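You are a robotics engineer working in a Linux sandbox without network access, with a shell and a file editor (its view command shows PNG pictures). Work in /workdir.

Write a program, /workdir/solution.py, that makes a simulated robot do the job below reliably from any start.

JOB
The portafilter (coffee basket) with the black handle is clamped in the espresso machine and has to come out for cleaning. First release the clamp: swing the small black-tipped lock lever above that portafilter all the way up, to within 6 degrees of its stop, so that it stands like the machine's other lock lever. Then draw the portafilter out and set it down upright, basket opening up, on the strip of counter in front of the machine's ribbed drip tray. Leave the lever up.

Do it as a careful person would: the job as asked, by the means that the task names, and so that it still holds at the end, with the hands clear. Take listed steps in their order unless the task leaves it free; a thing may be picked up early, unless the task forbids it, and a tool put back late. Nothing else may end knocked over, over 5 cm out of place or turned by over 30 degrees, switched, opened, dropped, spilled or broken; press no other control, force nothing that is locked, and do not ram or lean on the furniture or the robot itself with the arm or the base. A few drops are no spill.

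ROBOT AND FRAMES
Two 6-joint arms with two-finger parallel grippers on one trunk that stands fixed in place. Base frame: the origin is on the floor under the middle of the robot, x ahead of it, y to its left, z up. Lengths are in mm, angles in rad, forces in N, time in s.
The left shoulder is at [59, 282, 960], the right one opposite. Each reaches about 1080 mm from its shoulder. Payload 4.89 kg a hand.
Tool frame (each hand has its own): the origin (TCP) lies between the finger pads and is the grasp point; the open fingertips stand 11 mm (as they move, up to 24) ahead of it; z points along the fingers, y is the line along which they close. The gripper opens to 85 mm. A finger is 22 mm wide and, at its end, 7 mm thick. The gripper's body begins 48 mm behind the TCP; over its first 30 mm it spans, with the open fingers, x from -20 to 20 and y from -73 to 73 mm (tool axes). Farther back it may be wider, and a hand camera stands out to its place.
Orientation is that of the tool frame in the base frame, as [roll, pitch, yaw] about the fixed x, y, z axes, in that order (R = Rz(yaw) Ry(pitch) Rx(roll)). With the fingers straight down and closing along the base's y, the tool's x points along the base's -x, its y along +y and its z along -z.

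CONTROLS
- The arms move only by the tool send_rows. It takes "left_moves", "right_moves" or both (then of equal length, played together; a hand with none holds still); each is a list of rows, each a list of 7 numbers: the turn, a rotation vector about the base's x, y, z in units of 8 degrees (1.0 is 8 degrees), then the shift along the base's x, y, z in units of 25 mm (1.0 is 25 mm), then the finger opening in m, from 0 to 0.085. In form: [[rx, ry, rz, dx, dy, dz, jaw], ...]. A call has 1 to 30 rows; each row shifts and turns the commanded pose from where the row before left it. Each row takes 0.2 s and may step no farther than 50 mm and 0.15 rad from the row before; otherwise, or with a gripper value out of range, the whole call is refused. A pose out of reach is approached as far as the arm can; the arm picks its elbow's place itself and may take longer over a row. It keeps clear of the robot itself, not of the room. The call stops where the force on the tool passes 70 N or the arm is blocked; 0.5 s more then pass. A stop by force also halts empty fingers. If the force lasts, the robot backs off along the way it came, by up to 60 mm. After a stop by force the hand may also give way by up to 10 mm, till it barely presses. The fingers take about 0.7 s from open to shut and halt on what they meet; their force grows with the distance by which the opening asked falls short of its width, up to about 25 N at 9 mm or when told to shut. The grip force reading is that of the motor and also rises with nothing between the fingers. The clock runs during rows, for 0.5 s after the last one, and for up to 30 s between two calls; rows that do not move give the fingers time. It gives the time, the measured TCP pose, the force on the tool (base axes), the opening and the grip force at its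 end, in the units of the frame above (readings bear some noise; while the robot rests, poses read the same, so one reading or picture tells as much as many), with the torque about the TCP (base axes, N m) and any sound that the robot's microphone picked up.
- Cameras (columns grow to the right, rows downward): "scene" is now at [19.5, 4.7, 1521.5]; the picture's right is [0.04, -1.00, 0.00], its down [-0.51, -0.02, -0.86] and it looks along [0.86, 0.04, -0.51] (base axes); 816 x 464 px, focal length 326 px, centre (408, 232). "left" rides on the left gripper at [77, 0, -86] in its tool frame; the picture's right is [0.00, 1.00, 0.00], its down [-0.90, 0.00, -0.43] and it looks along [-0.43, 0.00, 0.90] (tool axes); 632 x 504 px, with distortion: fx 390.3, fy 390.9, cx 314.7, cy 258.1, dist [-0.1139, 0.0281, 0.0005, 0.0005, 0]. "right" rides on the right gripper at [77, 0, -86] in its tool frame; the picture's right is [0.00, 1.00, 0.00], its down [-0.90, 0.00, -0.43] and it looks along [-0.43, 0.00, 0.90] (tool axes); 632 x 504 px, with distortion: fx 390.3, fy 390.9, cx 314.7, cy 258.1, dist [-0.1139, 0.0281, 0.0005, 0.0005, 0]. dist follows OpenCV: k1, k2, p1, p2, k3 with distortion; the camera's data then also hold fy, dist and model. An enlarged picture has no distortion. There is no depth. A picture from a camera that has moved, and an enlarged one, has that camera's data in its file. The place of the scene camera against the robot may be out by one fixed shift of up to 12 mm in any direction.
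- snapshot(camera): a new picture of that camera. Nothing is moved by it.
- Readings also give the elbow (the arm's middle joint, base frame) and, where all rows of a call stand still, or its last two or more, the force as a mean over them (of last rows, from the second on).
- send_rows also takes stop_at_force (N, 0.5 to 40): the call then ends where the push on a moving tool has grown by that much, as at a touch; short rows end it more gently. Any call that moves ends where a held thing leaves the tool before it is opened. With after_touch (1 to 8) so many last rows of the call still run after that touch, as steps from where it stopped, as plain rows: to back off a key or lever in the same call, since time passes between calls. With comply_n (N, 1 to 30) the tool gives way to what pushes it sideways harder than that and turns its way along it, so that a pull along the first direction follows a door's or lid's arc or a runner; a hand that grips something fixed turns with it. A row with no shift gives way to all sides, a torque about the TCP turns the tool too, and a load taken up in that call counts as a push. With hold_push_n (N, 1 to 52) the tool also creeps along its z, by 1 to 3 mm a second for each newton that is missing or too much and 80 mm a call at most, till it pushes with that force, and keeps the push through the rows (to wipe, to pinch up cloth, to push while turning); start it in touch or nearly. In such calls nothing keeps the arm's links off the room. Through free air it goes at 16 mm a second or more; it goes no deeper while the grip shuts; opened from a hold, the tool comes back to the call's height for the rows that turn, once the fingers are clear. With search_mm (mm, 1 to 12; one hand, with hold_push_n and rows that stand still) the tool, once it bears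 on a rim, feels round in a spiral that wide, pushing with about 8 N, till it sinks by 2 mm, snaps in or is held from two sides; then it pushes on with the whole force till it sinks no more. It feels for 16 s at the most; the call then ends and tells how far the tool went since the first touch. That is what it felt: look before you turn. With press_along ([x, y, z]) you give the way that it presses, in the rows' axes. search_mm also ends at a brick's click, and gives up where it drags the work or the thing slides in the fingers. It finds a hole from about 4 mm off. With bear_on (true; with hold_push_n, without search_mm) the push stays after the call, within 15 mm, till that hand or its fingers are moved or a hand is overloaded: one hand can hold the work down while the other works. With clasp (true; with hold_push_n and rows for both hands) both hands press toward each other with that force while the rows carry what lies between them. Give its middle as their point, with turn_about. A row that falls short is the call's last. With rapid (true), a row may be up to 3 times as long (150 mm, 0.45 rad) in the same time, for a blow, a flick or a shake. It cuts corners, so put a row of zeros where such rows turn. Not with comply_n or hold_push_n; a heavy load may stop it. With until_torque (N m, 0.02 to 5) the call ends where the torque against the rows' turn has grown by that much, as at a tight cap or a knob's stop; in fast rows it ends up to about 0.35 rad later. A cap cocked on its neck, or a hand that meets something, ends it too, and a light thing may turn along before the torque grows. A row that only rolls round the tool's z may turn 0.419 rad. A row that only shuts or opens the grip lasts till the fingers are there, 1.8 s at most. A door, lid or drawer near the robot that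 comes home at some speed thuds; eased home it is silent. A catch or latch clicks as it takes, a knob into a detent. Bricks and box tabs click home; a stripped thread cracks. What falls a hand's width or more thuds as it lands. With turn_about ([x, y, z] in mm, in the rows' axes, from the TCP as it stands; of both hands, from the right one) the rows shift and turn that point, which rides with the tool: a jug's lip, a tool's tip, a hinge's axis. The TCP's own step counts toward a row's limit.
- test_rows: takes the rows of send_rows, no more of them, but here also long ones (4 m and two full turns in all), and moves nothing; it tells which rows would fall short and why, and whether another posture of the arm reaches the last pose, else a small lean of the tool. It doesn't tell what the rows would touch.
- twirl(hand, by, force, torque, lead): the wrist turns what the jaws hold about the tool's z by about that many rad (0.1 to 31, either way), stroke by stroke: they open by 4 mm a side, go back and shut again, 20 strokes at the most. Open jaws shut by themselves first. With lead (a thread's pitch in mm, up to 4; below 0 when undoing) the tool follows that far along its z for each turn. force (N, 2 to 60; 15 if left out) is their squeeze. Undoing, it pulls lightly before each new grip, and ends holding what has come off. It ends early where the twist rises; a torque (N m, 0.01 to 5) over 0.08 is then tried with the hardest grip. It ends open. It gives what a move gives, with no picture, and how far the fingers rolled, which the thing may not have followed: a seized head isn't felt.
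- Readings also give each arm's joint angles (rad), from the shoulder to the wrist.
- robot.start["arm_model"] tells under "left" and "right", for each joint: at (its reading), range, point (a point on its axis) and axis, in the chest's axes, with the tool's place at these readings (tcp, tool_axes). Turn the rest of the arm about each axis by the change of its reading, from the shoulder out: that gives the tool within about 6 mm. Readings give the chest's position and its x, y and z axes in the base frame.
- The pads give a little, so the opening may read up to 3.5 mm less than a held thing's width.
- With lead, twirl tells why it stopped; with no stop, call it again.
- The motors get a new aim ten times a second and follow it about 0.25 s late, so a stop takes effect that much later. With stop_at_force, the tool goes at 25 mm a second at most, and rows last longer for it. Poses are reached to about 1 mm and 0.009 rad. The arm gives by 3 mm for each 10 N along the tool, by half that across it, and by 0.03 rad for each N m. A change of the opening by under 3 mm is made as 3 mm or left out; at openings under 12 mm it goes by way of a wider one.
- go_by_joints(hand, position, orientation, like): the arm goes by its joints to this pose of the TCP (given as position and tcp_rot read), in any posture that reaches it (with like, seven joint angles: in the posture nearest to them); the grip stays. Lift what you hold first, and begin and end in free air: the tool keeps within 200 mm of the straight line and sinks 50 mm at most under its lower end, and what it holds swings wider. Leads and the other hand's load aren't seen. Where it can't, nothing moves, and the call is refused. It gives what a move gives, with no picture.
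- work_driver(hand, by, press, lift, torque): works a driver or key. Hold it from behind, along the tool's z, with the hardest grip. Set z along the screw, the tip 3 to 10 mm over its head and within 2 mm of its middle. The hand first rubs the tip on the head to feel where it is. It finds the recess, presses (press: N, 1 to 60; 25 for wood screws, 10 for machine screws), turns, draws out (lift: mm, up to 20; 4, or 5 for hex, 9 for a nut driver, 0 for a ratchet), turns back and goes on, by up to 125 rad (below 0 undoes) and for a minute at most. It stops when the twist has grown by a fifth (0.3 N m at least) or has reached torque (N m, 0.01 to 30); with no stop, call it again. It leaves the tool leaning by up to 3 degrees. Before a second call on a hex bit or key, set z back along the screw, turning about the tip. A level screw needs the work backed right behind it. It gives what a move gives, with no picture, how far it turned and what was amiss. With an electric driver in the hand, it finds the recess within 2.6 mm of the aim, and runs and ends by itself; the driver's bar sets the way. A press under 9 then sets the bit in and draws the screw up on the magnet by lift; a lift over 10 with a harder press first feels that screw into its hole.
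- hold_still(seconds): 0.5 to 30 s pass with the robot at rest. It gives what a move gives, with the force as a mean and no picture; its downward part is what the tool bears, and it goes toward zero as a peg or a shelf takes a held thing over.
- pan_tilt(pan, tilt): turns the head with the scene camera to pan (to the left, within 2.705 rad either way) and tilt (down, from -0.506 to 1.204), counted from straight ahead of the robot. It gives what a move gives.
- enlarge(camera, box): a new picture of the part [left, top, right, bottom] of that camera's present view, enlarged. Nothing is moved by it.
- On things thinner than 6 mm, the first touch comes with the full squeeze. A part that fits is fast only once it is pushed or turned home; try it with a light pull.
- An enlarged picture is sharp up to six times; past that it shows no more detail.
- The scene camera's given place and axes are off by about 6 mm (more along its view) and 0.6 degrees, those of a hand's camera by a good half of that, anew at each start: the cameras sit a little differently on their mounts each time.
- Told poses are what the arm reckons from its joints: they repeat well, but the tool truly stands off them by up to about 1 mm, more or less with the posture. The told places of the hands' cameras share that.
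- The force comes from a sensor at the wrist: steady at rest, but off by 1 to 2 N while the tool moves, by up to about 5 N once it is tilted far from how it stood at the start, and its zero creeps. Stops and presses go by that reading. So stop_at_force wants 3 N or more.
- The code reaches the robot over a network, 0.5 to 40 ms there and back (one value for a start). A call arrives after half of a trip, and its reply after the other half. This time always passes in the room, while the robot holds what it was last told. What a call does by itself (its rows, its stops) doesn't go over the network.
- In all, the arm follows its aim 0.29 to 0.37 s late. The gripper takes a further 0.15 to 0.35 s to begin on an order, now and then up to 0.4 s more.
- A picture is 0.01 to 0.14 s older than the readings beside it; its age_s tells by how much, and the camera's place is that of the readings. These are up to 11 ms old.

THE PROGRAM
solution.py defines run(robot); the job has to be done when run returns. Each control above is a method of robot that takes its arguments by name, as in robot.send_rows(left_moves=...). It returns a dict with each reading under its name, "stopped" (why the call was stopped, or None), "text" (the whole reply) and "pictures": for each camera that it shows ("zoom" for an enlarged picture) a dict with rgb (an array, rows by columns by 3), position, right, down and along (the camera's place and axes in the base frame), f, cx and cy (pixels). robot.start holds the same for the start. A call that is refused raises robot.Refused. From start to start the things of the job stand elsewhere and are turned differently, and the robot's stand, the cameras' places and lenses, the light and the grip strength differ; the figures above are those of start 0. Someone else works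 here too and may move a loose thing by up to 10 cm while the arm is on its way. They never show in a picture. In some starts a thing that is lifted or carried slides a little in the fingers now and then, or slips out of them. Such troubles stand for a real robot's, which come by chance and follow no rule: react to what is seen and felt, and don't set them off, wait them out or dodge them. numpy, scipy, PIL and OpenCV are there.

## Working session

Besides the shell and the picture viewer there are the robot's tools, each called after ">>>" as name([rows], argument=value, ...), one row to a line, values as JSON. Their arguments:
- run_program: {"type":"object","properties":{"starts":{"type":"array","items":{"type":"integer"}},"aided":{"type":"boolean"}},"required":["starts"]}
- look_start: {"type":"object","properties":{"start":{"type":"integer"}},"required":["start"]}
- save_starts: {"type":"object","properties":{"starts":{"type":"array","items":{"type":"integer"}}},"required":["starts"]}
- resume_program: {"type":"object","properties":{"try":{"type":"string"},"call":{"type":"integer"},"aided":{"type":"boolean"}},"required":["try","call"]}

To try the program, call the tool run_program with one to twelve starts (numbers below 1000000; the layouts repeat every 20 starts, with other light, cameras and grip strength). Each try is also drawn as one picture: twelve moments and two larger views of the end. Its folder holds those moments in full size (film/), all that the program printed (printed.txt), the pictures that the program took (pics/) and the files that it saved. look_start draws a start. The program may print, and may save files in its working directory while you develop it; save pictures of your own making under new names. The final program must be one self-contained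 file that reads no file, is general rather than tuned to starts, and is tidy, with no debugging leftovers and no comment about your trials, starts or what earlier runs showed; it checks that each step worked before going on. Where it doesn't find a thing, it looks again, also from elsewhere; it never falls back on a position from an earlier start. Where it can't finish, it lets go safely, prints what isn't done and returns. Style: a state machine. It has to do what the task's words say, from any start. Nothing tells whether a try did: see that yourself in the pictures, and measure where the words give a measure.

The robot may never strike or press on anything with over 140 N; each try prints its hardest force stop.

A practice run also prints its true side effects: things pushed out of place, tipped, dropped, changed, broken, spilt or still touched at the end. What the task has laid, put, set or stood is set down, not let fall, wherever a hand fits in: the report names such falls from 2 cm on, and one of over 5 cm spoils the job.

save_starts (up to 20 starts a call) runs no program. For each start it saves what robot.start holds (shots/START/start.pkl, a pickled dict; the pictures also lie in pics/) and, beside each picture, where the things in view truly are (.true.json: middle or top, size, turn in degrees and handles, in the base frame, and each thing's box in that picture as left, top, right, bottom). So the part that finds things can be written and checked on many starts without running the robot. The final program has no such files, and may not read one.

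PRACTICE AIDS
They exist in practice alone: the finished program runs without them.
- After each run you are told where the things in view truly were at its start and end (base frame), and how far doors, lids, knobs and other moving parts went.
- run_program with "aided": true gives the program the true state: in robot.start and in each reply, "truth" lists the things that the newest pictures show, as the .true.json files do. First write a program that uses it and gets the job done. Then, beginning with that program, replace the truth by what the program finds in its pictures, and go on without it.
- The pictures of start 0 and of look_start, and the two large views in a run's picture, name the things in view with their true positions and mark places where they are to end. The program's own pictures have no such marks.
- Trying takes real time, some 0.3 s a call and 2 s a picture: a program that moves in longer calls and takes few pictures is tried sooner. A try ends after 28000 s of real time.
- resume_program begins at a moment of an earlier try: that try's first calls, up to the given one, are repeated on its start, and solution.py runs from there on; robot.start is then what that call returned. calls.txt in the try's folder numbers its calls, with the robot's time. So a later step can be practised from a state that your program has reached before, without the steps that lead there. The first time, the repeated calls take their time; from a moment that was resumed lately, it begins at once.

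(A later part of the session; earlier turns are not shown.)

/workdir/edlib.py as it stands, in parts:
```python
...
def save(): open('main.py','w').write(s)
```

>>> run_program(starts=[111,113,114,115,116,117,118,119,120,121,122,106])

```text
start 111: the program ran to its end; ended at 108 s after 55 calls; force stops 0; side effects: none; picture: runs/031_start111/film.png
truly, at the start (base frame, mm): right group lock lever middle [677.0, -15.0, 1287.0], turned to 55.0 degrees (shut 0.0, open 55.0); black portafilter middle [731.0, -15.0, 1187.0], turned -90.0 degrees; coffee station edge top [565.0, 130.0, 980.0], turned -90.0 degrees; steam wand middle [678.0, -170.0, 1370.0], slid to 0.0 (shut 0.0, open 105.0); steam knob middle [715.0, -170.0, 1395.0], turned to 0.0 degrees (shut 0.0, open 90.0); left group lock lever middle [674.0, 235.0, 1336.0], turned to 0.0 degrees (shut 0.0, open 55.0); right flush key middle [721.0, -48.0, 1390.0], slid to -0.0 (shut 0.0, open 4.0); right long key middle [721.0, -15.0, 1390.0], slid to -0.0 (shut 0.0, open 4.0); right short key middle [721.0, 18.0, 1390.0], slid to -0.0 (shut 0.0, open 4.0); left flush key middle [721.0, 202.0, 1390.0], slid to -0.0 (shut 0.0, open 4.0); left long key middle [721.0, 235.0, 1390.0], slid to -0.0 (shut 0.0, open 4.0); left short key middle [721.0, 268.0, 1390.0], slid to -0.0 (shut 0.0, open 4.0); hot water knob middle [715.0, 390.0, 1395.0], turned to 0.0 degrees (shut 0.0, open 90.0); espresso cup middle [799.0, -105.0, 1486.0], turned -180.0 degrees
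truly, at the end (base frame, mm): right group lock lever middle [674.0, -15.0, 1336.0], turned to 0.0 degrees (shut 0.0, open 55.0); black portafilter middle [553.0, 261.0, 997.0], turned -24.0 degrees; coffee station edge top [565.0, 130.0, 980.0], turned -90.0 degrees; steel milk jug middle [559.0, -226.0, 1030.0], turned 20.0 degrees; steam wand middle [678.0, -170.0, 1370.0], slid to 0.0 (shut 0.0, open 105.0); steam knob middle [715.0, -170.0, 1395.0], turned to 0.0 degrees (shut 0.0, open 90.0); right flush key middle [721.0, -48.0, 1390.0], slid to -0.0 (shut 0.0, open 4.0); grinder single dose key middle [785.0, -392.0, 1260.0], slid to -0.0 (shut 0.0, open 4.0); wooden portafilter middle [670.0, -422.0, 997.0], turned -15.0 degrees; right long key middle [721.0, -15.0, 1390.0], slid to -0.0 (shut 0.0, open 4.0); right group piston middle [790.0, -15.0, 1234.0], slid to 0.0 (shut 0.0, open 28.0); right short key middle [721.0, 18.0, 1390.0], slid to -0.0 (shut 0.0, open 4.0); grinder double dose key middle [785.0, -448.0, 1260.0], slid to -0.0 (shut 0.0, open 4.0); espresso cup middle [799.0, -105.0, 1486.0], turned -180.0 degrees; bean hopper gate middle [840.0, -420.0, 1376.0], slid to 35.0 (shut 0.0, open 35.0); hot water knob middle [715.0, 390.0, 1395.0], turned to 0.0 degrees (shut 0.0, open 90.0)
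truly, parts that move: right group lock lever turns from 0 (shut) to 55 (open) degrees: 55 at the start, -0 to 55 on the way, 0 at the end; steam wand slides from 0 (shut) to 105 (open) mm: 0 at the start, 0 to 0 on the way, 0 at the end; steam knob turns from 0 (shut) to 90 (open) degrees: 0 at the start, 0 to 0 on the way, 0 at the end; left group lock lever turns from 0 (shut) to 55 (open) degrees: 0 at the start, 0 to 0 on the way, 0 at the end; right flush key slides from 0 (shut) to 4 (open) mm: -0 at the start, -0 to -0 on the way, -0 at the end; right long key slides from 0 (shut) to 4 (open) mm: -0 at the start, -0 to -0 on the way, -0 at the end; right short key slides from 0 (shut) to 4 (open) mm: -0 at the start, -0 to -0 on the way, -0 at the end; left flush key slides from 0 (shut) to 4 (open) mm: -0 at the start, -0 to -0 on the way, -0 at the end

start 113: the program ran to its end; ended at 107 s after 54 calls; force stops 0; side effects: none; picture: runs/031_start113/film.png
truly, at the start (base frame, mm): right group lock lever middle [677.0, -15.0, 1287.0], turned to 55.0 degrees (shut 0.0, open 55.0); black portafilter middle [731.0, -15.0, 1187.0], turned -90.0 degrees; coffee station edge top [565.0, 130.0, 980.0], turned -90.0 degrees; steam wand middle [678.0, -170.0, 1370.0], slid to 0.0 (shut 0.0, open 105.0); steam knob middle [715.0, -170.0, 1395.0], turned to 0.0 degrees (shut 0.0, open 90.0); left group lock lever middle [674.0, 235.0, 1336.0], turned to 0.0 degrees (shut 0.0, open 55.0); right flush key middle [721.0, -48.0, 1390.0], slid to -0.0 (shut 0.0, open 4.0); right long key middle [721.0, -15.0, 1390.0], slid to -0.0 (shut 0.0, open 4.0); right short key middle [721.0, 18.0, 1390.0], slid to -0.0 (shut 0.0, open 4.0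); left flush key middle [721.0, 202.0, 1390.0], slid to -0.0 (shut 0.0, open 4.0); left long key middle [721.0, 235.0, 1390.0], slid to -0.0 (shut 0.0, open 4.0); hot water knob middle [716.0, 390.0, 1395.0], turned to 0.0 degrees (shut 0.0, open 90.0); espresso cup middle [799.0, -105.0, 1486.0], turned 180.0 degrees
truly, at the end (base frame, mm): right group lock lever middle [674.0, -15.0, 1336.0], turned to 0.0 degrees (shut 0.0, open 55.0); black portafilter middle [553.0, 262.0, 997.0], turned -24.0 degrees; coffee station edge top [565.0, 130.0, 980.0], turned -90.0 degrees; steel milk jug middle [559.0, -226.0, 1030.0], turned 20.0 degrees; steam wand middle [678.0, -170.0, 1370.0], slid to 0.0 (shut 0.0, open 105.0); steam knob middle [715.0, -170.0, 1395.0], turned to 0.0 degrees (shut 0.0, open 90.0); right flush key middle [721.0, -48.0, 1390.0], slid to -0.0 (shut 0.0, open 4.0); grinder single dose key middle [785.0, -392.0, 1260.0], slid to -0.0 (shut 0.0, open 4.0); right long key middle [721.0, -15.0, 1390.0], slid to -0.0 (shut 0.0, open 4.0); right group piston middle [790.0, -15.0, 1234.0], slid to 0.0 (shut 0.0, open 28.0); right short key middle [721.0, 18.0, 1390.0], slid to -0.0 (shut 0.0, open 4.0); grinder double dose key middle [785.0, -448.0, 1260.0], slid to -0.0 (shut 0.0, open 4.0); espresso cup middle [799.0, -105.0, 1486.0], turned 180.0 degrees; bean hopper gate middle [839.0, -420.0, 1376.0], slid to 35.0 (shut 0.0, open 35.0); wooden portafilter middle [670.0, -565.0, 997.0], turned -15.0 degrees; left group lock lever middle [674.0, 235.0, 1336.0], turned to 0.0 degrees (shut 0.0, open 55.0)
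truly, parts that move: right group lock lever turns from 0 (shut) to 55 (open) degrees: 55 at the start, -0 to 55 on the way, 0 at the end; steam wand slides from 0 (shut) to 105 (open) mm: 0 at the start, 0 to 0 on the way, 0 at the end; steam knob turns from 0 (shut) to 90 (open) degrees: 0 at the start, 0 to 0 on the way, 0 at the end; left group lock lever turns from 0 (shut) to 55 (open) degrees: 0 at the start, 0 to 0 on the way, 0 at the end; right flush key slides from 0 (shut) to 4 (open) mm: -0 at the start, -0 to -0 on the way, -0 at the end; right long key slides from 0 (shut) to 4 (open) mm: -0 at the start, -0 to -0 on the way, -0 at the end; right short key slides from 0 (shut) to 4 (open) mm: -0 at the start, -0 to -0 on the way, -0 at the end; left flush key slides from 0 (shut) to 4 (open) mm: -0 at the start, -0 to -0 on the way, -0 at the end

start 114: the program ran to its end; ended at 109 s after 54 calls; force stops 0; side effects: none; picture: runs/031_start114/film.png
truly, at the start (base frame, mm): right group lock lever middle [677.0, -15.0, 1287.0], turned to 55.0 degrees (shut 0.0, open 55.0); black portafilter middle [731.0, -15.0, 1187.0], turned -90.0 degrees; coffee station edge top [565.0, 130.0, 980.0], turned -90.0 degrees; steam wand middle [678.0, -170.0, 1370.0], slid to 0.0 (shut 0.0, open 105.0); left group lock lever middle [674.0, 235.0, 1336.0], turned to 0.0 degrees (shut 0.0, open 55.0); steam knob middle [715.0, -170.0, 1395.0], turned to 0.0 degrees (shut 0.0, open 90.0); right flush key middle [721.0, -48.0, 1390.0], slid to -0.0 (shut 0.0, open 4.0); right long key middle [721.0, -15.0, 1390.0], slid to -0.0 (shut 0.0, open 4.0); left flush key middle [721.0, 202.0, 1390.0], slid to -0.0 (shut 0.0, open 4.0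); right short key middle [721.0, 18.0, 1390.0], slid to -0.0 (shut 0.0, open 4.0); left long key middle [721.0, 235.0, 1390.0], slid to -0.0 (shut 0.0, open 4.0); left short key middle [721.0, 268.0, 1390.0], slid to -0.0 (shut 0.0, open 4.0); espresso cup middle [799.0, -105.0, 1486.0], turned 180.0 degrees; hot water knob middle [716.0, 390.0, 1395.0], turned to 0.0 degrees (shut 0.0, open 90.0); espresso cup middle [799.0, -18.0, 1486.0], turned 180.0 degrees; cappuccino cup middle [799.0, 170.0, 1491.0], turned 180.0 degrees
truly, at the end (base frame, mm): right group lock lever middle [674.0, -15.0, 1336.0], turned to 0.0 degrees (shut 0.0, open 55.0); black portafilter middle [552.0, 261.0, 997.0], turned -24.0 degrees; coffee station edge top [565.0, 130.0, 980.0], turned -90.0 degrees; steel milk jug middle [559.0, -226.0, 1030.0], turned 20.0 degrees; steam wand middle [678.0, -170.0, 1370.0], slid to 0.0 (shut 0.0, open 105.0); steam knob middle [715.0, -170.0, 1395.0], turned to 0.0 degrees (shut 0.0, open 90.0); right flush key middle [721.0, -48.0, 1390.0], slid to -0.0 (shut 0.0, open 4.0); grinder single dose key middle [785.0, -392.0, 1260.0], slid to -0.0 (shut 0.0, open 4.0); right long key middle [721.0, -15.0, 1390.0], slid to -0.0 (shut 0.0, open 4.0); right group piston middle [790.0, -15.0, 1234.0], slid to 0.0 (shut 0.0, open 28.0); right short key middle [721.0, 18.0, 1390.0], slid to -0.0 (shut 0.0, open 4.0); grinder double dose key middle [785.0, -448.0, 1260.0], slid to -0.0 (shut 0.0, open 4.0); wooden portafilter middle [670.0, -555.0, 997.0], turned -15.0 degrees; espresso cup middle [799.0, -105.0, 1486.0], turned 180.0 degrees; bean hopper gate middle [839.0, -420.0, 1376.0], slid to 35.0 (shut 0.0, open 35.0); left group lock lever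 middle [674.0, 235.0, 1336.0], turned to 0.0 degrees (shut 0.0, open 55.0)
truly, parts that move: right group lock lever turns from 0 (shut) to 55 (open) degrees: 55 at the start, -0 to 55 on the way, 0 at the end; steam wand slides from 0 (shut) to 105 (open) mm: 0 at the start, 0 to 0 on the way, 0 at the end; left group lock lever turns from 0 (shut) to 55 (open) degrees: 0 at the start, 0 to 0 on the way, 0 at the end; steam knob turns from 0 (shut) to 90 (open) degrees: 0 at the start, 0 to 0 on the way, 0 at the end; right flush key slides from 0 (shut) to 4 (open) mm: -0 at the start, -0 to -0 on the way, -0 at the end; right long key slides from 0 (shut) to 4 (open) mm: -0 at the start, -0 to -0 on the way, -0 at the end; left flush key slides from 0 (shut) to 4 (open) mm: -0 at the start, -0 to -0 on the way, -0 at the end; right short key slides from 0 (shut) to 4 (open) mm: -0 at the start, -0 to -0 on the way, -0 at the end

start 115: the program ran to its end; ended at 108 s after 54 calls; force stops 0; side effects: none; picture: runs/031_start115/film.png
truly, at the start (base frame, mm): right group lock lever middle [677.0, -115.0, 1287.0], turned to 55.0 degrees (shut 0.0, open 55.0); black portafilter middle [731.0, -115.0, 1187.0], turned -90.0 degrees; coffee station edge top [565.0, 30.0, 980.0], turned -90.0 degrees; left group lock lever middle [674.0, 135.0, 1336.0], turned to 0.0 degrees (shut 0.0, open 55.0); steam wand middle [678.0, -270.0, 1370.0], slid to 0.0 (shut 0.0, open 105.0); left long key middle [721.0, 135.0, 1390.0], slid to -0.0 (shut 0.0, open 4.0); left flush key middle [721.0, 102.0, 1390.0], slid to -0.0 (shut 0.0, open 4.0); left short key middle [721.0, 168.0, 1390.0], slid to -0.0 (shut 0.0, open 4.0); right flush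 key middle [721.0, -148.0, 1390.0], slid to -0.0 (shut 0.0, open 4.0); right long key middle [721.0, -115.0, 1390.0], slid to -0.0 (shut 0.0, open 4.0); steam knob middle [715.0, -270.0, 1395.0], turned to 0.0 degrees (shut 0.0, open 90.0); hot water knob middle [716.0, 290.0, 1395.0], turned to 0.0 degrees (shut 0.0, open 90.0); right short key middle [721.0, -82.0, 1390.0], slid to -0.0 (shut 0.0, open 4.0); cappuccino cup middle [799.0, 70.0, 1491.0], turned 180.0 degrees; cappuccino cup middle [799.0, 185.0, 1491.0], turned 180.0 degrees
truly, at the end (base frame, mm): right group lock lever middle [674.0, -115.0, 1336.0], turned to 0.0 degrees (shut 0.0, open 55.0); black portafilter middle [553.0, 159.0, 997.0], turned -24.0 degrees; coffee station edge top [565.0, 30.0, 980.0], turned -90.0 degrees; steel milk jug middle [559.0, -326.0, 1030.0], turned 20.0 degrees; steam wand middle [678.0, -270.0, 1370.0], slid to 0.0 (shut 0.0, open 105.0); steam knob middle [715.0, -270.0, 1395.0], turned to 0.0 degrees (shut 0.0, open 90.0); right flush key middle [721.0, -148.0, 1390.0], slid to -0.0 (shut 0.0, open 4.0); wooden portafilter middle [670.0, -521.0, 997.0], turned -15.0 degrees; right long key middle [721.0, -115.0, 1390.0], slid to -0.0 (shut 0.0, open 4.0); right group piston middle [790.0, -115.0, 1234.0], slid to 0.0 (shut 0.0, open 28.0); right short key middle [721.0, -82.0, 1390.0], slid to -0.0 (shut 0.0, open 4.0); grinder double dose key middle [785.0, -548.0, 1260.0], slid to -0.0 (shut 0.0, open 4.0); espresso cup middle [799.0, -205.0, 1486.0], turned 180.0 degrees; bean hopper gate middle [839.0, -520.0, 1376.0], slid to 35.0 (shut 0.0, open 35.0); power switch of the coffee grinder middle [848.0, -540.0, 1040.0], turned to 90.0 degrees (shut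 0.0, open 90.0); espresso cup middle [799.0, -118.0, 1486.0], turned 180.0 degrees
truly, parts that move: right group lock lever turns from 0 (shut) to 55 (open) degrees: 55 at the start, -0 to 55 on the way, 0 at the end; left group lock lever turns from 0 (shut) to 55 (open) degrees: 0 at the start, 0 to 0 on the way, 0 at the end; steam wand slides from 0 (shut) to 105 (open) mm: 0 at the start, 0 to 0 on the way, 0 at the end; left long key slides from 0 (shut) to 4 (open) mm: -0 at the start, -0 to -0 on the way, -0 at the end; left flush key slides from 0 (shut) to 4 (open) mm: -0 at the start, -0 to -0 on the way, -0 at the end; left short key slides from 0 (shut) to 4 (open) mm: -0 at the start, -0 to -0 on the way, -0 at the end; right flush key slides from 0 (shut) to 4 (open) mm: -0 at the start, -0 to -0 on the way, -0 at the end; right long key slides from 0 (shut) to 4 (open) mm: -0 at the start, -0 to -0 on the way, -0 at the end

start 116: the program ran to its end; ended at 108 s after 55 calls; force stops 0; side effects: none; picture: runs/031_start116/film.png
truly, at the start (base frame, mm): right group lock lever middle [577.0, -65.0, 1287.0], turned to 55.0 degrees (shut 0.0, open 55.0); black portafilter middle [631.0, -65.0, 1187.0], turned -90.0 degrees; coffee station edge top [465.0, 80.0, 980.0], turned -90.0 degrees; left group lock lever middle [574.0, 185.0, 1336.0], turned to 0.0 degrees (shut 0.0, open 55.0); left flush key middle [621.0, 152.0, 1390.0], slid to -0.0 (shut 0.0, open 4.0); left long key middle [621.0, 185.0, 1390.0], slid to -0.0 (shut 0.0, open 4.0); steam wand middle [578.0, -220.0, 1370.0], slid to 0.0 (shut 0.0, open 105.0); left short key middle [621.0, 218.0, 1390.0], slid to -0.0 (shut 0.0, open 4.0); steam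 knob middle [615.0, -220.0, 1395.0], turned to 0.0 degrees (shut 0.0, open 90.0); right short key middle [621.0, -32.0, 1390.0], slid to -0.0 (shut 0.0, open 4.0); right flush key middle [621.0, -98.0, 1390.0], slid to -0.0 (shut 0.0, open 4.0); right long key middle [621.0, -65.0, 1390.0], slid to -0.0 (shut 0.0, open 4.0); hot water knob middle [616.0, 340.0, 1395.0], turned to 0.0 degrees (shut 0.0, open 90.0); cappuccino cup middle [699.0, 120.0, 1491.0], turned 180.0 degrees; espresso cup middle [699.0, 19.0, 1486.0], turned 180.0 degrees; cappuccino cup middle [699.0, 235.0, 1491.0], turned 180.0 degrees
truly, at the end (base frame, mm): right group lock lever middle [574.0, -65.0, 1336.0], turned to 0.0 degrees (shut 0.0, open 55.0); black portafilter middle [452.0, 211.0, 997.0], turned -24.0 degrees; coffee station edge top [465.0, 80.0, 980.0], turned -90.0 degrees; steel milk jug middle [459.0, -276.0, 1030.0], turned 20.0 degrees; steam wand middle [578.0, -220.0, 1370.0], slid to 0.0 (shut 0.0, open 105.0); steam knob middle [615.0, -220.0, 1395.0], turned to 0.0 degrees (shut 0.0, open 90.0); right flush key middle [621.0, -98.0, 1390.0], slid to -0.0 (shut 0.0, open 4.0); grinder single dose key middle [685.0, -442.0, 1260.0], slid to -0.0 (shut 0.0, open 4.0); hot water knob middle [616.0, 340.0, 1395.0], turned to 0.0 degrees (shut 0.0, open 90.0); right long key middle [621.0, -65.0, 1390.0], slid to -0.0 (shut 0.0, open 4.0); right group piston middle [690.0, -65.0, 1234.0], slid to 0.0 (shut 0.0, open 28.0); right short key middle [621.0, -32.0, 1390.0], slid to -0.0 (shut 0.0, open 4.0); grinder double dose key middle [685.0, -498.0, 1260.0], slid to -0.0 (shut 0.0, open 4.0); left group lock lever middle [574.0, 185.0, 1336.0], turned to 0.0 degrees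 (shut 0.0, open 55.0); left short key middle [621.0, 218.0, 1390.0], slid to -0.0 (shut 0.0, open 4.0); wooden portafilter middle [570.0, -595.0, 997.0], turned -15.0 degrees
truly, parts that move: right group lock lever turns from 0 (shut) to 55 (open) degrees: 55 at the start, -0 to 55 on the way, 0 at the end; left group lock lever turns from 0 (shut) to 55 (open) degrees: 0 at the start, 0 to 0 on the way, 0 at the end; left flush key slides from 0 (shut) to 4 (open) mm: -0 at the start, -0 to -0 on the way, -0 at the end; left long key slides from 0 (shut) to 4 (open) mm: -0 at the start, -0 to -0 on the way, -0 at the end; steam wand slides from 0 (shut) to 105 (open) mm: 0 at the start, 0 to 0 on the way, 0 at the end; left short key slides from 0 (shut) to 4 (open) mm: -0 at the start, -0 to -0 on the way, -0 at the end; steam knob turns from 0 (shut) to 90 (open) degrees: 0 at the start, 0 to 0 on the way, 0 at the end; right short key slides from 0 (shut) to 4 (open) mm: -0 at the start, -0 to -0 on the way, -0 at the end

start 117: the program ran to its end; ended at 108 s after 54 calls; force stops 0; side effects: none; picture: runs/031_start117/film.png
truly, at the start (base frame, mm): right group lock lever middle [577.0, -15.0, 1287.0], turned to 55.0 degrees (shut 0.0, open 55.0); black portafilter middle [631.0, -15.0, 1187.0], turned -90.0 degrees; coffee station edge top [465.0, 130.0, 980.0], turned -90.0 degrees; steam wand middle [578.0, -170.0, 1370.0], slid to 0.0 (shut 0.0, open 105.0); steam knob middle [615.0, -170.0, 1395.0], turned to 0.0 degrees (shut 0.0, open 90.0); left group lock lever middle [574.0, 235.0, 1336.0], turned to 0.0 degrees (shut 0.0, open 55.0); right flush key middle [621.0, -48.0, 1390.0], slid to -0.0 (shut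 0.0, open 4.0); right long key middle [621.0, -15.0, 1390.0], slid to -0.0 (shut 0.0, open 4.0); left flush key middle [621.0, 202.0, 1390.0], slid to -0.0 (shut 0.0, open 4.0); left long key middle [621.0, 235.0, 1390.0], slid to -0.0 (shut 0.0, open 4.0); right short key middle [621.0, 18.0, 1390.0], slid to -0.0 (shut 0.0, open 4.0); left short key middle [621.0, 268.0, 1390.0], slid to -0.0 (shut 0.0, open 4.0); espresso cup middle [699.0, -105.0, 1486.0], turned 180.0 degrees; espresso cup middle [699.0, -18.0, 1486.0], turned 180.0 degrees; cappuccino cup middle [699.0, 170.0, 1491.0], turned 180.0 degrees; hot water knob middle [616.0, 390.0, 1395.0], turned to 0.0 degrees (shut 0.0, open 90.0)
truly, at the end (base frame, mm): right group lock lever middle [574.0, -15.0, 1336.0], turned to 0.0 degrees (shut 0.0, open 55.0); black portafilter middle [453.0, 262.0, 997.0], turned -24.0 degrees; coffee station edge top [465.0, 130.0, 980.0], turned -90.0 degrees; steel milk jug middle [459.0, -226.0, 1030.0], turned 20.0 degrees; steam wand middle [578.0, -170.0, 1370.0], slid to 0.0 (shut 0.0, open 105.0); steam knob middle [615.0, -170.0, 1395.0], turned to 0.0 degrees (shut 0.0, open 90.0); right flush key middle [621.0, -48.0, 1390.0], slid to -0.0 (shut 0.0, open 4.0); grinder single dose key middle [685.0, -392.0, 1260.0], slid to -0.0 (shut 0.0, open 4.0); hot water knob middle [616.0, 390.0, 1395.0], turned to 0.0 degrees (shut 0.0, open 90.0); right long key middle [621.0, -15.0, 1390.0], slid to -0.0 (shut 0.0, open 4.0); left group lock lever middle [574.0, 235.0, 1336.0], turned to 0.0 degrees (shut 0.0, open 55.0); right group piston middle [690.0, -15.0, 1234.0], slid to 0.0 (shut 0.0, open 28.0); right short key middle [621.0, 18.0, 1390.0], slid to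 -0.0 (shut 0.0, open 4.0); grinder double dose key middle [685.0, -448.0, 1260.0], slid to -0.0 (shut 0.0, open 4.0); left short key middle [621.0, 268.0, 1390.0], slid to -0.0 (shut 0.0, open 4.0); left long key middle [621.0, 235.0, 1390.0], slid to -0.0 (shut 0.0, open 4.0)
truly, parts that move: right group lock lever turns from 0 (shut) to 55 (open) degrees: 55 at the start, -0 to 55 on the way, 0 at the end; steam wand slides from 0 (shut) to 105 (open) mm: 0 at the start, 0 to 0 on the way, 0 at the end; steam knob turns from 0 (shut) to 90 (open) degrees: 0 at the start, 0 to 0 on the way, 0 at the end; left group lock lever turns from 0 (shut) to 55 (open) degrees: 0 at the start, 0 to 0 on the way, 0 at the end; right flush key slides from 0 (shut) to 4 (open) mm: -0 at the start, -0 to -0 on the way, -0 at the end; right long key slides from 0 (shut) to 4 (open) mm: -0 at the start, -0 to -0 on the way, -0 at the end; left flush key slides from 0 (shut) to 4 (open) mm: -0 at the start, -0 to -0 on the way, -0 at the end; left long key slides from 0 (shut) to 4 (open) mm: -0 at the start, -0 to -0 on the way, -0 at the end

start 118: the program ran to its end; ended at 109 s after 55 calls; force stops 0; side effects: none; picture: runs/031_start118/film.png
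truly, at the start (base frame, mm): right group lock lever middle [677.0, -15.0, 1287.0], turned to 55.0 degrees (shut 0.0, open 55.0); black portafilter middle [731.0, -15.0, 1187.0], turned -90.0 degrees; coffee station edge top [565.0, 130.0, 980.0], turned -90.0 degrees; steam wand middle [678.0, -170.0, 1370.0], slid to 0.0 (shut 0.0, open 105.0); left group lock lever middle [674.0, 235.0, 1336.0], turned to 0.0 degrees (shut 0.0, open 55.0); steam knob middle [715.0, -170.0, 1395.0], turned to 0.0 degrees (shut 0.0, open 90.0); left flush key middle [721.0, 202.0, 1390.0], slid to -0.0 (shut 0.0, open 4.0); left long key middle [721.0, 235.0, 1390.0], slid to -0.0 (shut 0.0, open 4.0); right flush key middle [721.0, -48.0, 1390.0], slid to -0.0 (shut 0.0, open 4.0); right short key middle [721.0, 18.0, 1390.0], slid to -0.0 (shut 0.0, open 4.0); left short key middle [721.0, 268.0, 1390.0], slid to -0.0 (shut 0.0, open 4.0); right long key middle [721.0, -15.0, 1390.0], slid to -0.0 (shut 0.0, open 4.0); hot water knob middle [716.0, 390.0, 1395.0], turned to 0.0 degrees (shut 0.0, open 90.0); cappuccino cup middle [799.0, 170.0, 1491.0], turned 180.0 degrees; espresso cup middle [799.0, -105.0, 1486.0], turned 180.0 degrees; espresso cup middle [799.0, 69.0, 1486.0], turned 180.0 degrees
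truly, at the end (base frame, mm): right group lock lever middle [674.0, -15.0, 1336.0], turned to 0.0 degrees (shut 0.0, open 55.0); black portafilter middle [553.0, 261.0, 997.0], turned -24.0 degrees; coffee station edge top [565.0, 130.0, 980.0], turned -90.0 degrees; steel milk jug middle [559.0, -226.0, 1030.0], turned 20.0 degrees; steam wand middle [678.0, -170.0, 1370.0], slid to 0.0 (shut 0.0, open 105.0); steam knob middle [715.0, -170.0, 1395.0], turned to 0.0 degrees (shut 0.0, open 90.0); right flush key middle [721.0, -48.0, 1390.0], slid to -0.0 (shut 0.0, open 4.0); grinder single dose key middle [785.0, -392.0, 1260.0], slid to -0.0 (shut 0.0, open 4.0); right long key middle [721.0, -15.0, 1390.0], slid to -0.0 (shut 0.0, open 4.0); right group piston middle [790.0, -15.0, 1234.0], slid to 0.0 (shut 0.0, open 28.0); right short key middle [721.0, 18.0, 1390.0], slid to -0.0 (shut 0.0, open 4.0); grinder double dose key middle [785.0, -448.0, 1260.0], slid to -0.0 (shut 0.0, open 4.0); espresso cup middle [799.0, -105.0, 1486.0], turned 180.0 degrees; bean hopper gate middle [839.0, -420.0, 1376.0], slid to 35.0 (shut 0.0, open 35.0); hot water knob middle [716.0, 390.0, 1395.0], turned to 0.0 degrees (shut 0.0, open 90.0); left group lock lever middle [674.0, 235.0, 1336.0], turned to 0.0 degrees (shut 0.0, open 55.0)
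truly, parts that move: right group lock lever turns from 0 (shut) to 55 (open) degrees: 55 at the start, -0 to 55 on the way, 0 at the end; steam wand slides from 0 (shut) to 105 (open) mm: 0 at the start, 0 to 0 on the way, 0 at the end; left group lock lever turns from 0 (shut) to 55 (open) degrees: 0 at the start, 0 to 0 on the way, 0 at the end; steam knob turns from 0 (shut) to 90 (open) degrees: 0 at the start, 0 to 0 on the way, 0 at the end; left flush key slides from 0 (shut) to 4 (open) mm: -0 at the start, -0 to -0 on the way, -0 at the end; left long key slides from 0 (shut) to 4 (open) mm: -0 at the start, -0 to -0 on the way, -0 at the end; right flush key slides from 0 (shut) to 4 (open) mm: -0 at the start, -0 to -0 on the way, -0 at the end; right short key slides from 0 (shut) to 4 (open) mm: -0 at the start, -0 to -0 on the way, -0 at the end

start 119: the program ran to its end; ended at 106 s after 54 calls; force stops 0; side effects: none; picture: runs/031_start119/film.png
truly, at the start (base frame, mm): right group lock lever middle [577.0, -65.0, 1287.0], turned to 55.0 degrees (shut 0.0, open 55.0); black portafilter middle [631.0, -65.0, 1187.0], turned -90.0 degrees; coffee station edge top [465.0, 80.0, 980.0], turned -90.0 degrees; left group lock lever middle [574.0, 185.0, 1336.0], turned to 0.0 degrees (shut 0.0, open 55.0); steam wand middle [578.0, -220.0, 1370.0], slid to 0.0 (shut 0.0, open 105.0); left flush key middle [621.0, 152.0, 1390.0], slid to -0.0 (shut 0.0, open 4.0); left long key middle [621.0, 185.0, 1390.0], slid to -0.0 (shut 0.0, open 4.0); steam knob middle [615.0, -220.0, 1395.0], turned to 0.0 degrees (shut 0.0, open 90.0); left short key middle [621.0, 218.0, 1390.0], slid to -0.0 (shut 0.0, open 4.0);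 right flush key middle [621.0, -98.0, 1390.0], slid to -0.0 (shut 0.0, open 4.0); right long key middle [621.0, -65.0, 1390.0], slid to -0.0 (shut 0.0, open 4.0); right short key middle [621.0, -32.0, 1390.0], slid to -0.0 (shut 0.0, open 4.0); hot water knob middle [616.0, 340.0, 1395.0], turned to 0.0 degrees (shut 0.0, open 90.0); cappuccino cup middle [699.0, 120.0, 1491.0], turned 180.0 degrees; espresso cup middle [699.0, -155.0, 1486.0], turned 180.0 degrees; cappuccino cup middle [699.0, 235.0, 1491.0], turned 180.0 degrees
truly, at the end (base frame, mm): right group lock lever middle [574.0, -65.0, 1336.0], turned to 0.0 degrees (shut 0.0, open 55.0); black portafilter middle [451.0, 210.0, 997.0], turned -24.0 degrees; coffee station edge top [465.0, 80.0, 980.0], turned -90.0 degrees; steel milk jug middle [459.0, -276.0, 1030.0], turned 20.0 degrees; steam wand middle [578.0, -220.0, 1370.0], slid to 0.0 (shut 0.0, open 105.0); steam knob middle [615.0, -220.0, 1395.0], turned to 0.0 degrees (shut 0.0, open 90.0); right flush key middle [621.0, -98.0, 1390.0], slid to -0.0 (shut 0.0, open 4.0); grinder single dose key middle [685.0, -442.0, 1260.0], slid to -0.0 (shut 0.0, open 4.0); hot water knob middle [616.0, 340.0, 1395.0], turned to 0.0 degrees (shut 0.0, open 90.0); right long key middle [621.0, -65.0, 1390.0], slid to -0.0 (shut 0.0, open 4.0); wooden portafilter middle [570.0, -499.0, 997.0], turned -15.0 degrees; right group piston middle [690.0, -65.0, 1234.0], slid to 0.0 (shut 0.0, open 28.0); right short key middle [621.0, -32.0, 1390.0], slid to -0.0 (shut 0.0, open 4.0); grinder double dose key middle [685.0, -498.0, 1260.0], slid to -0.0 (shut 0.0, open 4.0); left group lock lever middle [574.0, 185.0, 1336.0], turned to 0.0 degrees (shut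 0.0, open 55.0); left short key middle [621.0, 218.0, 1390.0], slid to -0.0 (shut 0.0, open 4.0)
truly, parts that move: right group lock lever turns from 0 (shut) to 55 (open) degrees: 55 at the start, -0 to 55 on the way, 0 at the end; left group lock lever turns from 0 (shut) to 55 (open) degrees: 0 at the start, 0 to 0 on the way, 0 at the end; steam wand slides from 0 (shut) to 105 (open) mm: 0 at the start, 0 to 0 on the way, 0 at the end; left flush key slides from 0 (shut) to 4 (open) mm: -0 at the start, -0 to -0 on the way, -0 at the end; left long key slides from 0 (shut) to 4 (open) mm: -0 at the start, -0 to -0 on the way, -0 at the end; steam knob turns from 0 (shut) to 90 (open) degrees: 0 at the start, 0 to 0 on the way, 0 at the end; left short key slides from 0 (shut) to 4 (open) mm: -0 at the start, -0 to -0 on the way, -0 at the end; right flush key slides from 0 (shut) to 4 (open) mm: -0 at the start, -0 to -0 on the way, -0 at the end

start 120: the program ran to its end; ended at 106 s after 54 calls; force stops 0; side effects: none; picture: runs/031_start120/film.png
truly, at the start (base frame, mm): right group lock lever middle [627.0, -115.0, 1287.0], turned to 55.0 degrees (shut 0.0, open 55.0); black portafilter middle [681.0, -115.0, 1187.0], turned -90.0 degrees; coffee station edge top [515.0, 30.0, 980.0], turned -90.0 degrees; left group lock lever middle [624.0, 135.0, 1336.0], turned to 0.0 degrees (shut 0.0, open 55.0); left long key middle [671.0, 135.0, 1390.0], slid to -0.0 (shut 0.0, open 4.0); steam wand middle [628.0, -270.0, 1370.0], slid to 0.0 (shut 0.0, open 105.0); left flush key middle [671.0, 102.0, 1390.0], slid to -0.0 (shut 0.0, open 4.0); left short key middle [671.0, 168.0, 1390.0], slid to -0.0 (shut 0.0,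 open 4.0); steam knob middle [665.0, -270.0, 1395.0], turned to 0.0 degrees (shut 0.0, open 90.0); hot water knob middle [666.0, 290.0, 1395.0], turned to 0.0 degrees (shut 0.0, open 90.0); right flush key middle [671.0, -148.0, 1390.0], slid to -0.0 (shut 0.0, open 4.0); right long key middle [671.0, -115.0, 1390.0], slid to -0.0 (shut 0.0, open 4.0); right short key middle [671.0, -82.0, 1390.0], slid to -0.0 (shut 0.0, open 4.0); cappuccino cup middle [749.0, 185.0, 1491.0], turned 180.0 degrees; cappuccino cup middle [749.0, 70.0, 1491.0], turned 180.0 degrees; espresso cup middle [749.0, -205.0, 1486.0], turned 180.0 degrees
truly, at the end (base frame, mm): right group lock lever middle [624.0, -115.0, 1336.0], turned to 0.0 degrees (shut 0.0, open 55.0); black portafilter middle [503.0, 160.0, 997.0], turned -24.0 degrees; coffee station edge top [515.0, 30.0, 980.0], turned -90.0 degrees; steel milk jug middle [509.0, -326.0, 1030.0], turned 20.0 degrees; steam wand middle [628.0, -270.0, 1370.0], slid to 0.0 (shut 0.0, open 105.0); steam knob middle [665.0, -270.0, 1395.0], turned to 0.0 degrees (shut 0.0, open 90.0); right flush key middle [671.0, -148.0, 1390.0], slid to -0.0 (shut 0.0, open 4.0); grinder single dose key middle [735.0, -492.0, 1260.0], slid to -0.0 (shut 0.0, open 4.0); right long key middle [671.0, -115.0, 1390.0], slid to -0.0 (shut 0.0, open 4.0); right group piston middle [740.0, -115.0, 1234.0], slid to 0.0 (shut 0.0, open 28.0); grinder double dose key middle [735.0, -548.0, 1260.0], slid to -0.0 (shut 0.0, open 4.0); right short key middle [671.0, -82.0, 1390.0], slid to -0.0 (shut 0.0, open 4.0); hot water knob middle [666.0, 290.0, 1395.0], turned to 0.0 degrees (shut 0.0, open 90.0); wooden portafilter middle [619.0, -652.0, 997.0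], turned -15.0 degrees; espresso cup middle [749.0, -205.0, 1486.0], turned 180.0 degrees; bean hopper gate middle [789.0, -520.0, 1376.0], slid to 35.0 (shut 0.0, open 35.0)
truly, parts that move: right group lock lever turns from 0 (shut) to 55 (open) degrees: 55 at the start, -0 to 55 on the way, 0 at the end; left group lock lever turns from 0 (shut) to 55 (open) degrees: 0 at the start, 0 to 0 on the way, 0 at the end; left long key slides from 0 (shut) to 4 (open) mm: -0 at the start, -0 to -0 on the way, -0 at the end; steam wand slides from 0 (shut) to 105 (open) mm: 0 at the start, 0 to 0 on the way, 0 at the end; left flush key slides from 0 (shut) to 4 (open) mm: -0 at the start, -0 to -0 on the way, -0 at the end; left short key slides from 0 (shut) to 4 (open) mm: -0 at the start, -0 to -0 on the way, -0 at the end; steam knob turns from 0 (shut) to 90 (open) degrees: 0 at the start, 0 to 0 on the way, 0 at the end; hot water knob turns from 0 (shut) to 90 (open) degrees: 0 at the start, 0 to 0 on the way, 0 at the end

start 121: the program ran to its end; ended at 110 s after 54 calls; force stops 0; side effects: none; picture: runs/031_start121/film.png
truly, at the start (base frame, mm): right group lock lever middle [577.0, -65.0, 1287.0], turned to 55.0 degrees (shut 0.0, open 55.0); black portafilter middle [631.0, -65.0, 1187.0], turned -90.0 degrees; coffee station edge top [465.0, 80.0, 980.0], turned -90.0 degrees; left group lock lever middle [574.0, 185.0, 1336.0], turned to 0.0 degrees (shut 0.0, open 55.0); steam wand middle [578.0, -220.0, 1370.0], slid to 0.0 (shut 0.0, open 105.0); left flush key middle [621.0, 152.0, 1390.0], slid to -0.0 (shut 0.0, open 4.0); left long key middle [621.0, 185.0, 1390.0], slid to -0.0 (shut 0.0, open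 4.0); left short key middle [621.0, 218.0, 1390.0], slid to -0.0 (shut 0.0, open 4.0); steam knob middle [615.0, -220.0, 1395.0], turned to 0.0 degrees (shut 0.0, open 90.0); right flush key middle [621.0, -98.0, 1390.0], slid to -0.0 (shut 0.0, open 4.0); right long key middle [621.0, -65.0, 1390.0], slid to -0.0 (shut 0.0, open 4.0); right short key middle [621.0, -32.0, 1390.0], slid to -0.0 (shut 0.0, open 4.0); hot water knob middle [616.0, 340.0, 1395.0], turned to 0.0 degrees (shut 0.0, open 90.0); cappuccino cup middle [699.0, 120.0, 1491.0], turned 180.0 degrees; cappuccino cup middle [699.0, 235.0, 1491.0], turned 180.0 degrees; espresso cup middle [699.0, 19.0, 1486.0], turned 180.0 degrees
truly, at the end (base frame, mm): right group lock lever middle [574.0, -65.0, 1336.0], turned to 0.0 degrees (shut 0.0, open 55.0); black portafilter middle [452.0, 211.0, 997.0], turned -24.0 degrees; coffee station edge top [465.0, 80.0, 980.0], turned -90.0 degrees; steel milk jug middle [459.0, -276.0, 1030.0], turned 20.0 degrees; steam wand middle [578.0, -220.0, 1370.0], slid to 0.0 (shut 0.0, open 105.0); steam knob middle [615.0, -220.0, 1395.0], turned to 0.0 degrees (shut 0.0, open 90.0); right flush key middle [621.0, -98.0, 1390.0], slid to -0.0 (shut 0.0, open 4.0); grinder single dose key middle [685.0, -442.0, 1260.0], slid to -0.0 (shut 0.0, open 4.0); hot water knob middle [616.0, 340.0, 1395.0], turned to 0.0 degrees (shut 0.0, open 90.0); right long key middle [621.0, -65.0, 1390.0], slid to -0.0 (shut 0.0, open 4.0); wooden portafilter middle [570.0, -502.0, 997.0], turned -15.0 degrees; right group piston middle [690.0, -65.0, 1234.0], slid to 0.0 (shut 0.0, open 28.0); right short key middle [621.0, -32.0, 1390.0], slid to -0.0 (shut 0.0, open 4.0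); grinder double dose key middle [685.0, -498.0, 1260.0], slid to -0.0 (shut 0.0, open 4.0); left group lock lever middle [574.0, 185.0, 1336.0], turned to 0.0 degrees (shut 0.0, open 55.0); left short key middle [621.0, 218.0, 1390.0], slid to -0.0 (shut 0.0, open 4.0)
truly, parts that move: right group lock lever turns from 0 (shut) to 55 (open) degrees: 55 at the start, -0 to 55 on the way, 0 at the end; left group lock lever turns from 0 (shut) to 55 (open) degrees: 0 at the start, 0 to 0 on the way, 0 at the end; steam wand slides from 0 (shut) to 105 (open) mm: 0 at the start, 0 to 0 on the way, 0 at the end; left flush key slides from 0 (shut) to 4 (open) mm: -0 at the start, -0 to -0 on the way, -0 at the end; left long key slides from 0 (shut) to 4 (open) mm: -0 at the start, -0 to -0 on the way, -0 at the end; left short key slides from 0 (shut) to 4 (open) mm: -0 at the start, -0 to -0 on the way, -0 at the end; steam knob turns from 0 (shut) to 90 (open) degrees: 0 at the start, 0 to 0 on the way, 0 at the end; right flush key slides from 0 (shut) to 4 (open) mm: -0 at the start, -0 to -0 on the way, -0 at the end

start 122: the program ran to its end; ended at 108 s after 54 calls; force stops 0; side effects: none; picture: runs/031_start122/film.png
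truly, at the start (base frame, mm): right group lock lever middle [577.0, -15.0, 1287.0], turned to 55.0 degrees (shut 0.0, open 55.0); black portafilter middle [631.0, -15.0, 1187.0], turned -90.0 degrees; coffee station edge top [465.0, 130.0, 980.0], turned -90.0 degrees; steam wand middle [578.0, -170.0, 1370.0], slid to 0.0 (shut 0.0, open 105.0); steam knob middle [615.0, -170.0, 1395.0], turned to 0.0 degrees (shut 0.0, open 90.0); left group lock lever middle [574.0, 235.0, 1336.0], turned to 0.0 degrees (shut 0.0, open 55.0); right flush key middle [621.0, -48.0, 1390.0], slid to -0.0 (shut 0.0, open 4.0); left flush key middle [621.0, 202.0, 1390.0], slid to -0.0 (shut 0.0, open 4.0); left long key middle [621.0, 235.0, 1390.0], slid to -0.0 (shut 0.0, open 4.0); left short key middle [621.0, 268.0, 1390.0], slid to -0.0 (shut 0.0, open 4.0); right long key middle [621.0, -15.0, 1390.0], slid to -0.0 (shut 0.0, open 4.0); right short key middle [621.0, 18.0, 1390.0], slid to -0.0 (shut 0.0, open 4.0); hot water knob middle [616.0, 390.0, 1395.0], turned to 0.0 degrees (shut 0.0, open 90.0); espresso cup middle [699.0, -105.0, 1486.0], turned 180.0 degrees; cappuccino cup middle [699.0, 170.0, 1491.0], turned 180.0 degrees; espresso cup middle [699.0, -18.0, 1486.0], turned 180.0 degrees
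truly, at the end (base frame, mm): right group lock lever middle [574.0, -15.0, 1336.0], turned to 0.0 degrees (shut 0.0, open 55.0); black portafilter middle [454.0, 261.0, 997.0], turned -24.0 degrees; coffee station edge top [465.0, 130.0, 980.0], turned -90.0 degrees; steel milk jug middle [459.0, -226.0, 1030.0], turned 20.0 degrees; steam wand middle [578.0, -170.0, 1370.0], slid to 0.0 (shut 0.0, open 105.0); steam knob middle [615.0, -170.0, 1395.0], turned to 0.0 degrees (shut 0.0, open 90.0); right flush key middle [621.0, -48.0, 1390.0], slid to -0.0 (shut 0.0, open 4.0); hot water knob middle [616.0, 390.0, 1395.0], turned to 0.0 degrees (shut 0.0, open 90.0); grinder single dose key middle [685.0, -392.0, 1260.0], slid to -0.0 (shut 0.0, open 4.0); right long key middle [621.0, -15.0, 1390.0], slid to -0.0 (shut 0.0, open 4.0); left group lock lever middle [574.0, 235.0, 1336.0], turned to 0.0 degrees (shut 0.0, open 55.0); right group piston middle [690.0, -15.0, 1234.0], slid to 0.0 (shut 0.0, open 28.0); right short key middle [621.0, 18.0, 1390.0], slid to -0.0 (shut 0.0, open 4.0); grinder double dose key middle [685.0, -448.0, 1260.0], slid to -0.0 (shut 0.0, open 4.0); left short key middle [621.0, 268.0, 1390.0], slid to -0.0 (shut 0.0, open 4.0); left long key middle [621.0, 235.0, 1390.0], slid to -0.0 (shut 0.0, open 4.0)
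truly, parts that move: right group lock lever turns from 0 (shut) to 55 (open) degrees: 55 at the start, -0 to 55 on the way, 0 at the end; steam wand slides from 0 (shut) to 105 (open) mm: 0 at the start, 0 to 0 on the way, 0 at the end; steam knob turns from 0 (shut) to 90 (open) degrees: 0 at the start, 0 to 0 on the way, 0 at the end; left group lock lever turns from 0 (shut) to 55 (open) degrees: 0 at the start, 0 to 0 on the way, 0 at the end; right flush key slides from 0 (shut) to 4 (open) mm: -0 at the start, -0 to -0 on the way, -0 at the end; left flush key slides from 0 (shut) to 4 (open) mm: -0 at the start, -0 to -0 on the way, -0 at the end; left long key slides from 0 (shut) to 4 (open) mm: -0 at the start, -0 to -0 on the way, -0 at the end; left short key slides from 0 (shut) to 4 (open) mm: -0 at the start, -0 to -0 on the way, -0 at the end

start 106: the program ran to its end; ended at 111 s after 55 calls; force stops 0; side effects: none; picture: runs/031_start106/film.png
truly, at the start (base frame, mm): right group lock lever middle [577.0, -115.0, 1287.0], turned to 55.0 degrees (shut 0.0, open 55.0); black portafilter middle [631.0, -115.0, 1187.0], turned -90.0 degrees; coffee station edge top [465.0, 30.0, 980.0], turned -90.0 degrees; left group lock lever middle [574.0, 135.0, 1336.0], turned to 0.0 degrees (shut 0.0, open 55.0); left flush key middle [621.0, 102.0, 1390.0], slid to -0.0 (shut 0.0, open 4.0); left long key middle [621.0, 135.0, 1390.0], slid to -0.0 (shut 0.0, open 4.0); left short key middle [621.0, 168.0, 1390.0], slid to -0.0 (shut 0.0, open 4.0); steam wand middle [578.0, -270.0, 1370.0], slid to 0.0 (shut 0.0, open 105.0); right short key middle [621.0, -82.0, 1390.0], slid to -0.0 (shut 0.0, open 4.0); steam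 knob middle [615.0, -270.0, 1395.0], turned to 0.0 degrees (shut 0.0, open 90.0); right flush key middle [621.0, -148.0, 1390.0], slid to -0.0 (shut 0.0, open 4.0); hot water knob middle [616.0, 290.0, 1395.0], turned to 0.0 degrees (shut 0.0, open 90.0); right long key middle [621.0, -115.0, 1390.0], slid to -0.0 (shut 0.0, open 4.0); cappuccino cup middle [699.0, 70.0, 1491.0], turned 180.0 degrees; cappuccino cup middle [699.0, 185.0, 1491.0], turned 180.0 degrees; espresso cup middle [699.0, -31.0, 1486.0], turned 180.0 degrees
truly, at the end (base frame, mm): right group lock lever middle [574.0, -115.0, 1336.0], turned to 0.0 degrees (shut 0.0, open 55.0); black portafilter middle [452.0, 159.0, 997.0], turned -24.0 degrees; coffee station edge top [465.0, 30.0, 980.0], turned -90.0 degrees; steel milk jug middle [459.0, -326.0, 1030.0], turned 20.0 degrees; steam wand middle [578.0, -270.0, 1370.0], slid to 0.0 (shut 0.0, open 105.0); steam knob middle [615.0, -270.0, 1395.0], turned to 0.0 degrees (shut 0.0, open 90.0); right flush key middle [621.0, -148.0, 1390.0], slid to -0.0 (shut 0.0, open 4.0); grinder single dose key middle [685.0, -492.0, 1260.0], slid to -0.0 (shut 0.0, open 4.0); right long key middle [621.0, -115.0, 1390.0], slid to -0.0 (shut 0.0, open 4.0); right group piston middle [690.0, -115.0, 1234.0], slid to 0.0 (shut 0.0, open 28.0); hot water knob middle [616.0, 290.0, 1395.0], turned to 0.0 degrees (shut 0.0, open 90.0); right short key middle [621.0, -82.0, 1390.0], slid to -0.0 (shut 0.0, open 4.0); grinder double dose key middle [685.0, -548.0, 1260.0], slid to -0.0 (shut 0.0, open 4.0); left group lock lever middle [574.0, 135.0, 1336.0], turned to 0.0 degrees (shut 0.0, open 55.0); espresso cup middle [699.0, -205.0, 1486.0], turned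 180.0 degrees; bean hopper gate middle [739.0, -520.0, 1376.0], slid to 35.0 (shut 0.0, open 35.0)
truly, parts that move: right group lock lever turns from 0 (shut) to 55 (open) degrees: 55 at the start, -0 to 55 on the way, 0 at the end; left group lock lever turns from 0 (shut) to 55 (open) degrees: 0 at the start, 0 to 0 on the way, 0 at the end; left flush key slides from 0 (shut) to 4 (open) mm: -0 at the start, -0 to -0 on the way, -0 at the end; left long key slides from 0 (shut) to 4 (open) mm: -0 at the start, -0 to -0 on the way, -0 at the end; left short key slides from 0 (shut) to 4 (open) mm: -0 at the start, -0 to -0 on the way, -0 at the end; steam wand slides from 0 (shut) to 105 (open) mm: 0 at the start, 0 to 0 on the way, 0 at the end; right short key slides from 0 (shut) to 4 (open) mm: -0 at the start, -0 to -0 on the way, -0 at the end; steam knob turns from 0 (shut) to 90 (open) degrees: 0 at the start, 0 to 0 on the way, 0 at the end
```

```bash
cd /workdir && python3 - <<'EOF'
import glob
from PIL import Image,ImageDraw
W,H=400,260
m=Image.new('RGB',(4*W,3*H))
for i,d in enumerate(sorted(glob.glob('runs/031_*'))):
    f=sorted(glob.glob(d+'/pics/*.png'))[-1]
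    im=Image.open(f).convert('RGB'); im.thumbnail((W,H))
    ImageDraw.Draw(im).text((4,4),d[-8:],fill='yellow'); m.paste(im,(i%4*W,i//4*H))
    print(f, repr(open(d+'/printed.txt').read()))
m.save('v/end031.png')
EOF
cmp main.py solution.py && cmp solution.py runs/031_start106/solution.py && echo same
```

```text
runs/031_start106/pics/071_zoom.png ''
runs/031_start111/pics/071_zoom.png ''
runs/031_start113/pics/070_zoom.png ''
runs/031_start114/pics/070_zoom.png ''
runs/031_start115/pics/070_zoom.png ''
runs/031_start116/pics/071_zoom.png ''
runs/031_start117/pics/070_zoom.png ''
runs/031_start118/pics/071_zoom.png ''
runs/031_start119/pics/070_zoom.png ''
runs/031_start120/pics/070_zoom.png ''
runs/031_start121/pics/070_zoom.png ''
runs/031_start122/pics/070_zoom.png ''
same
```

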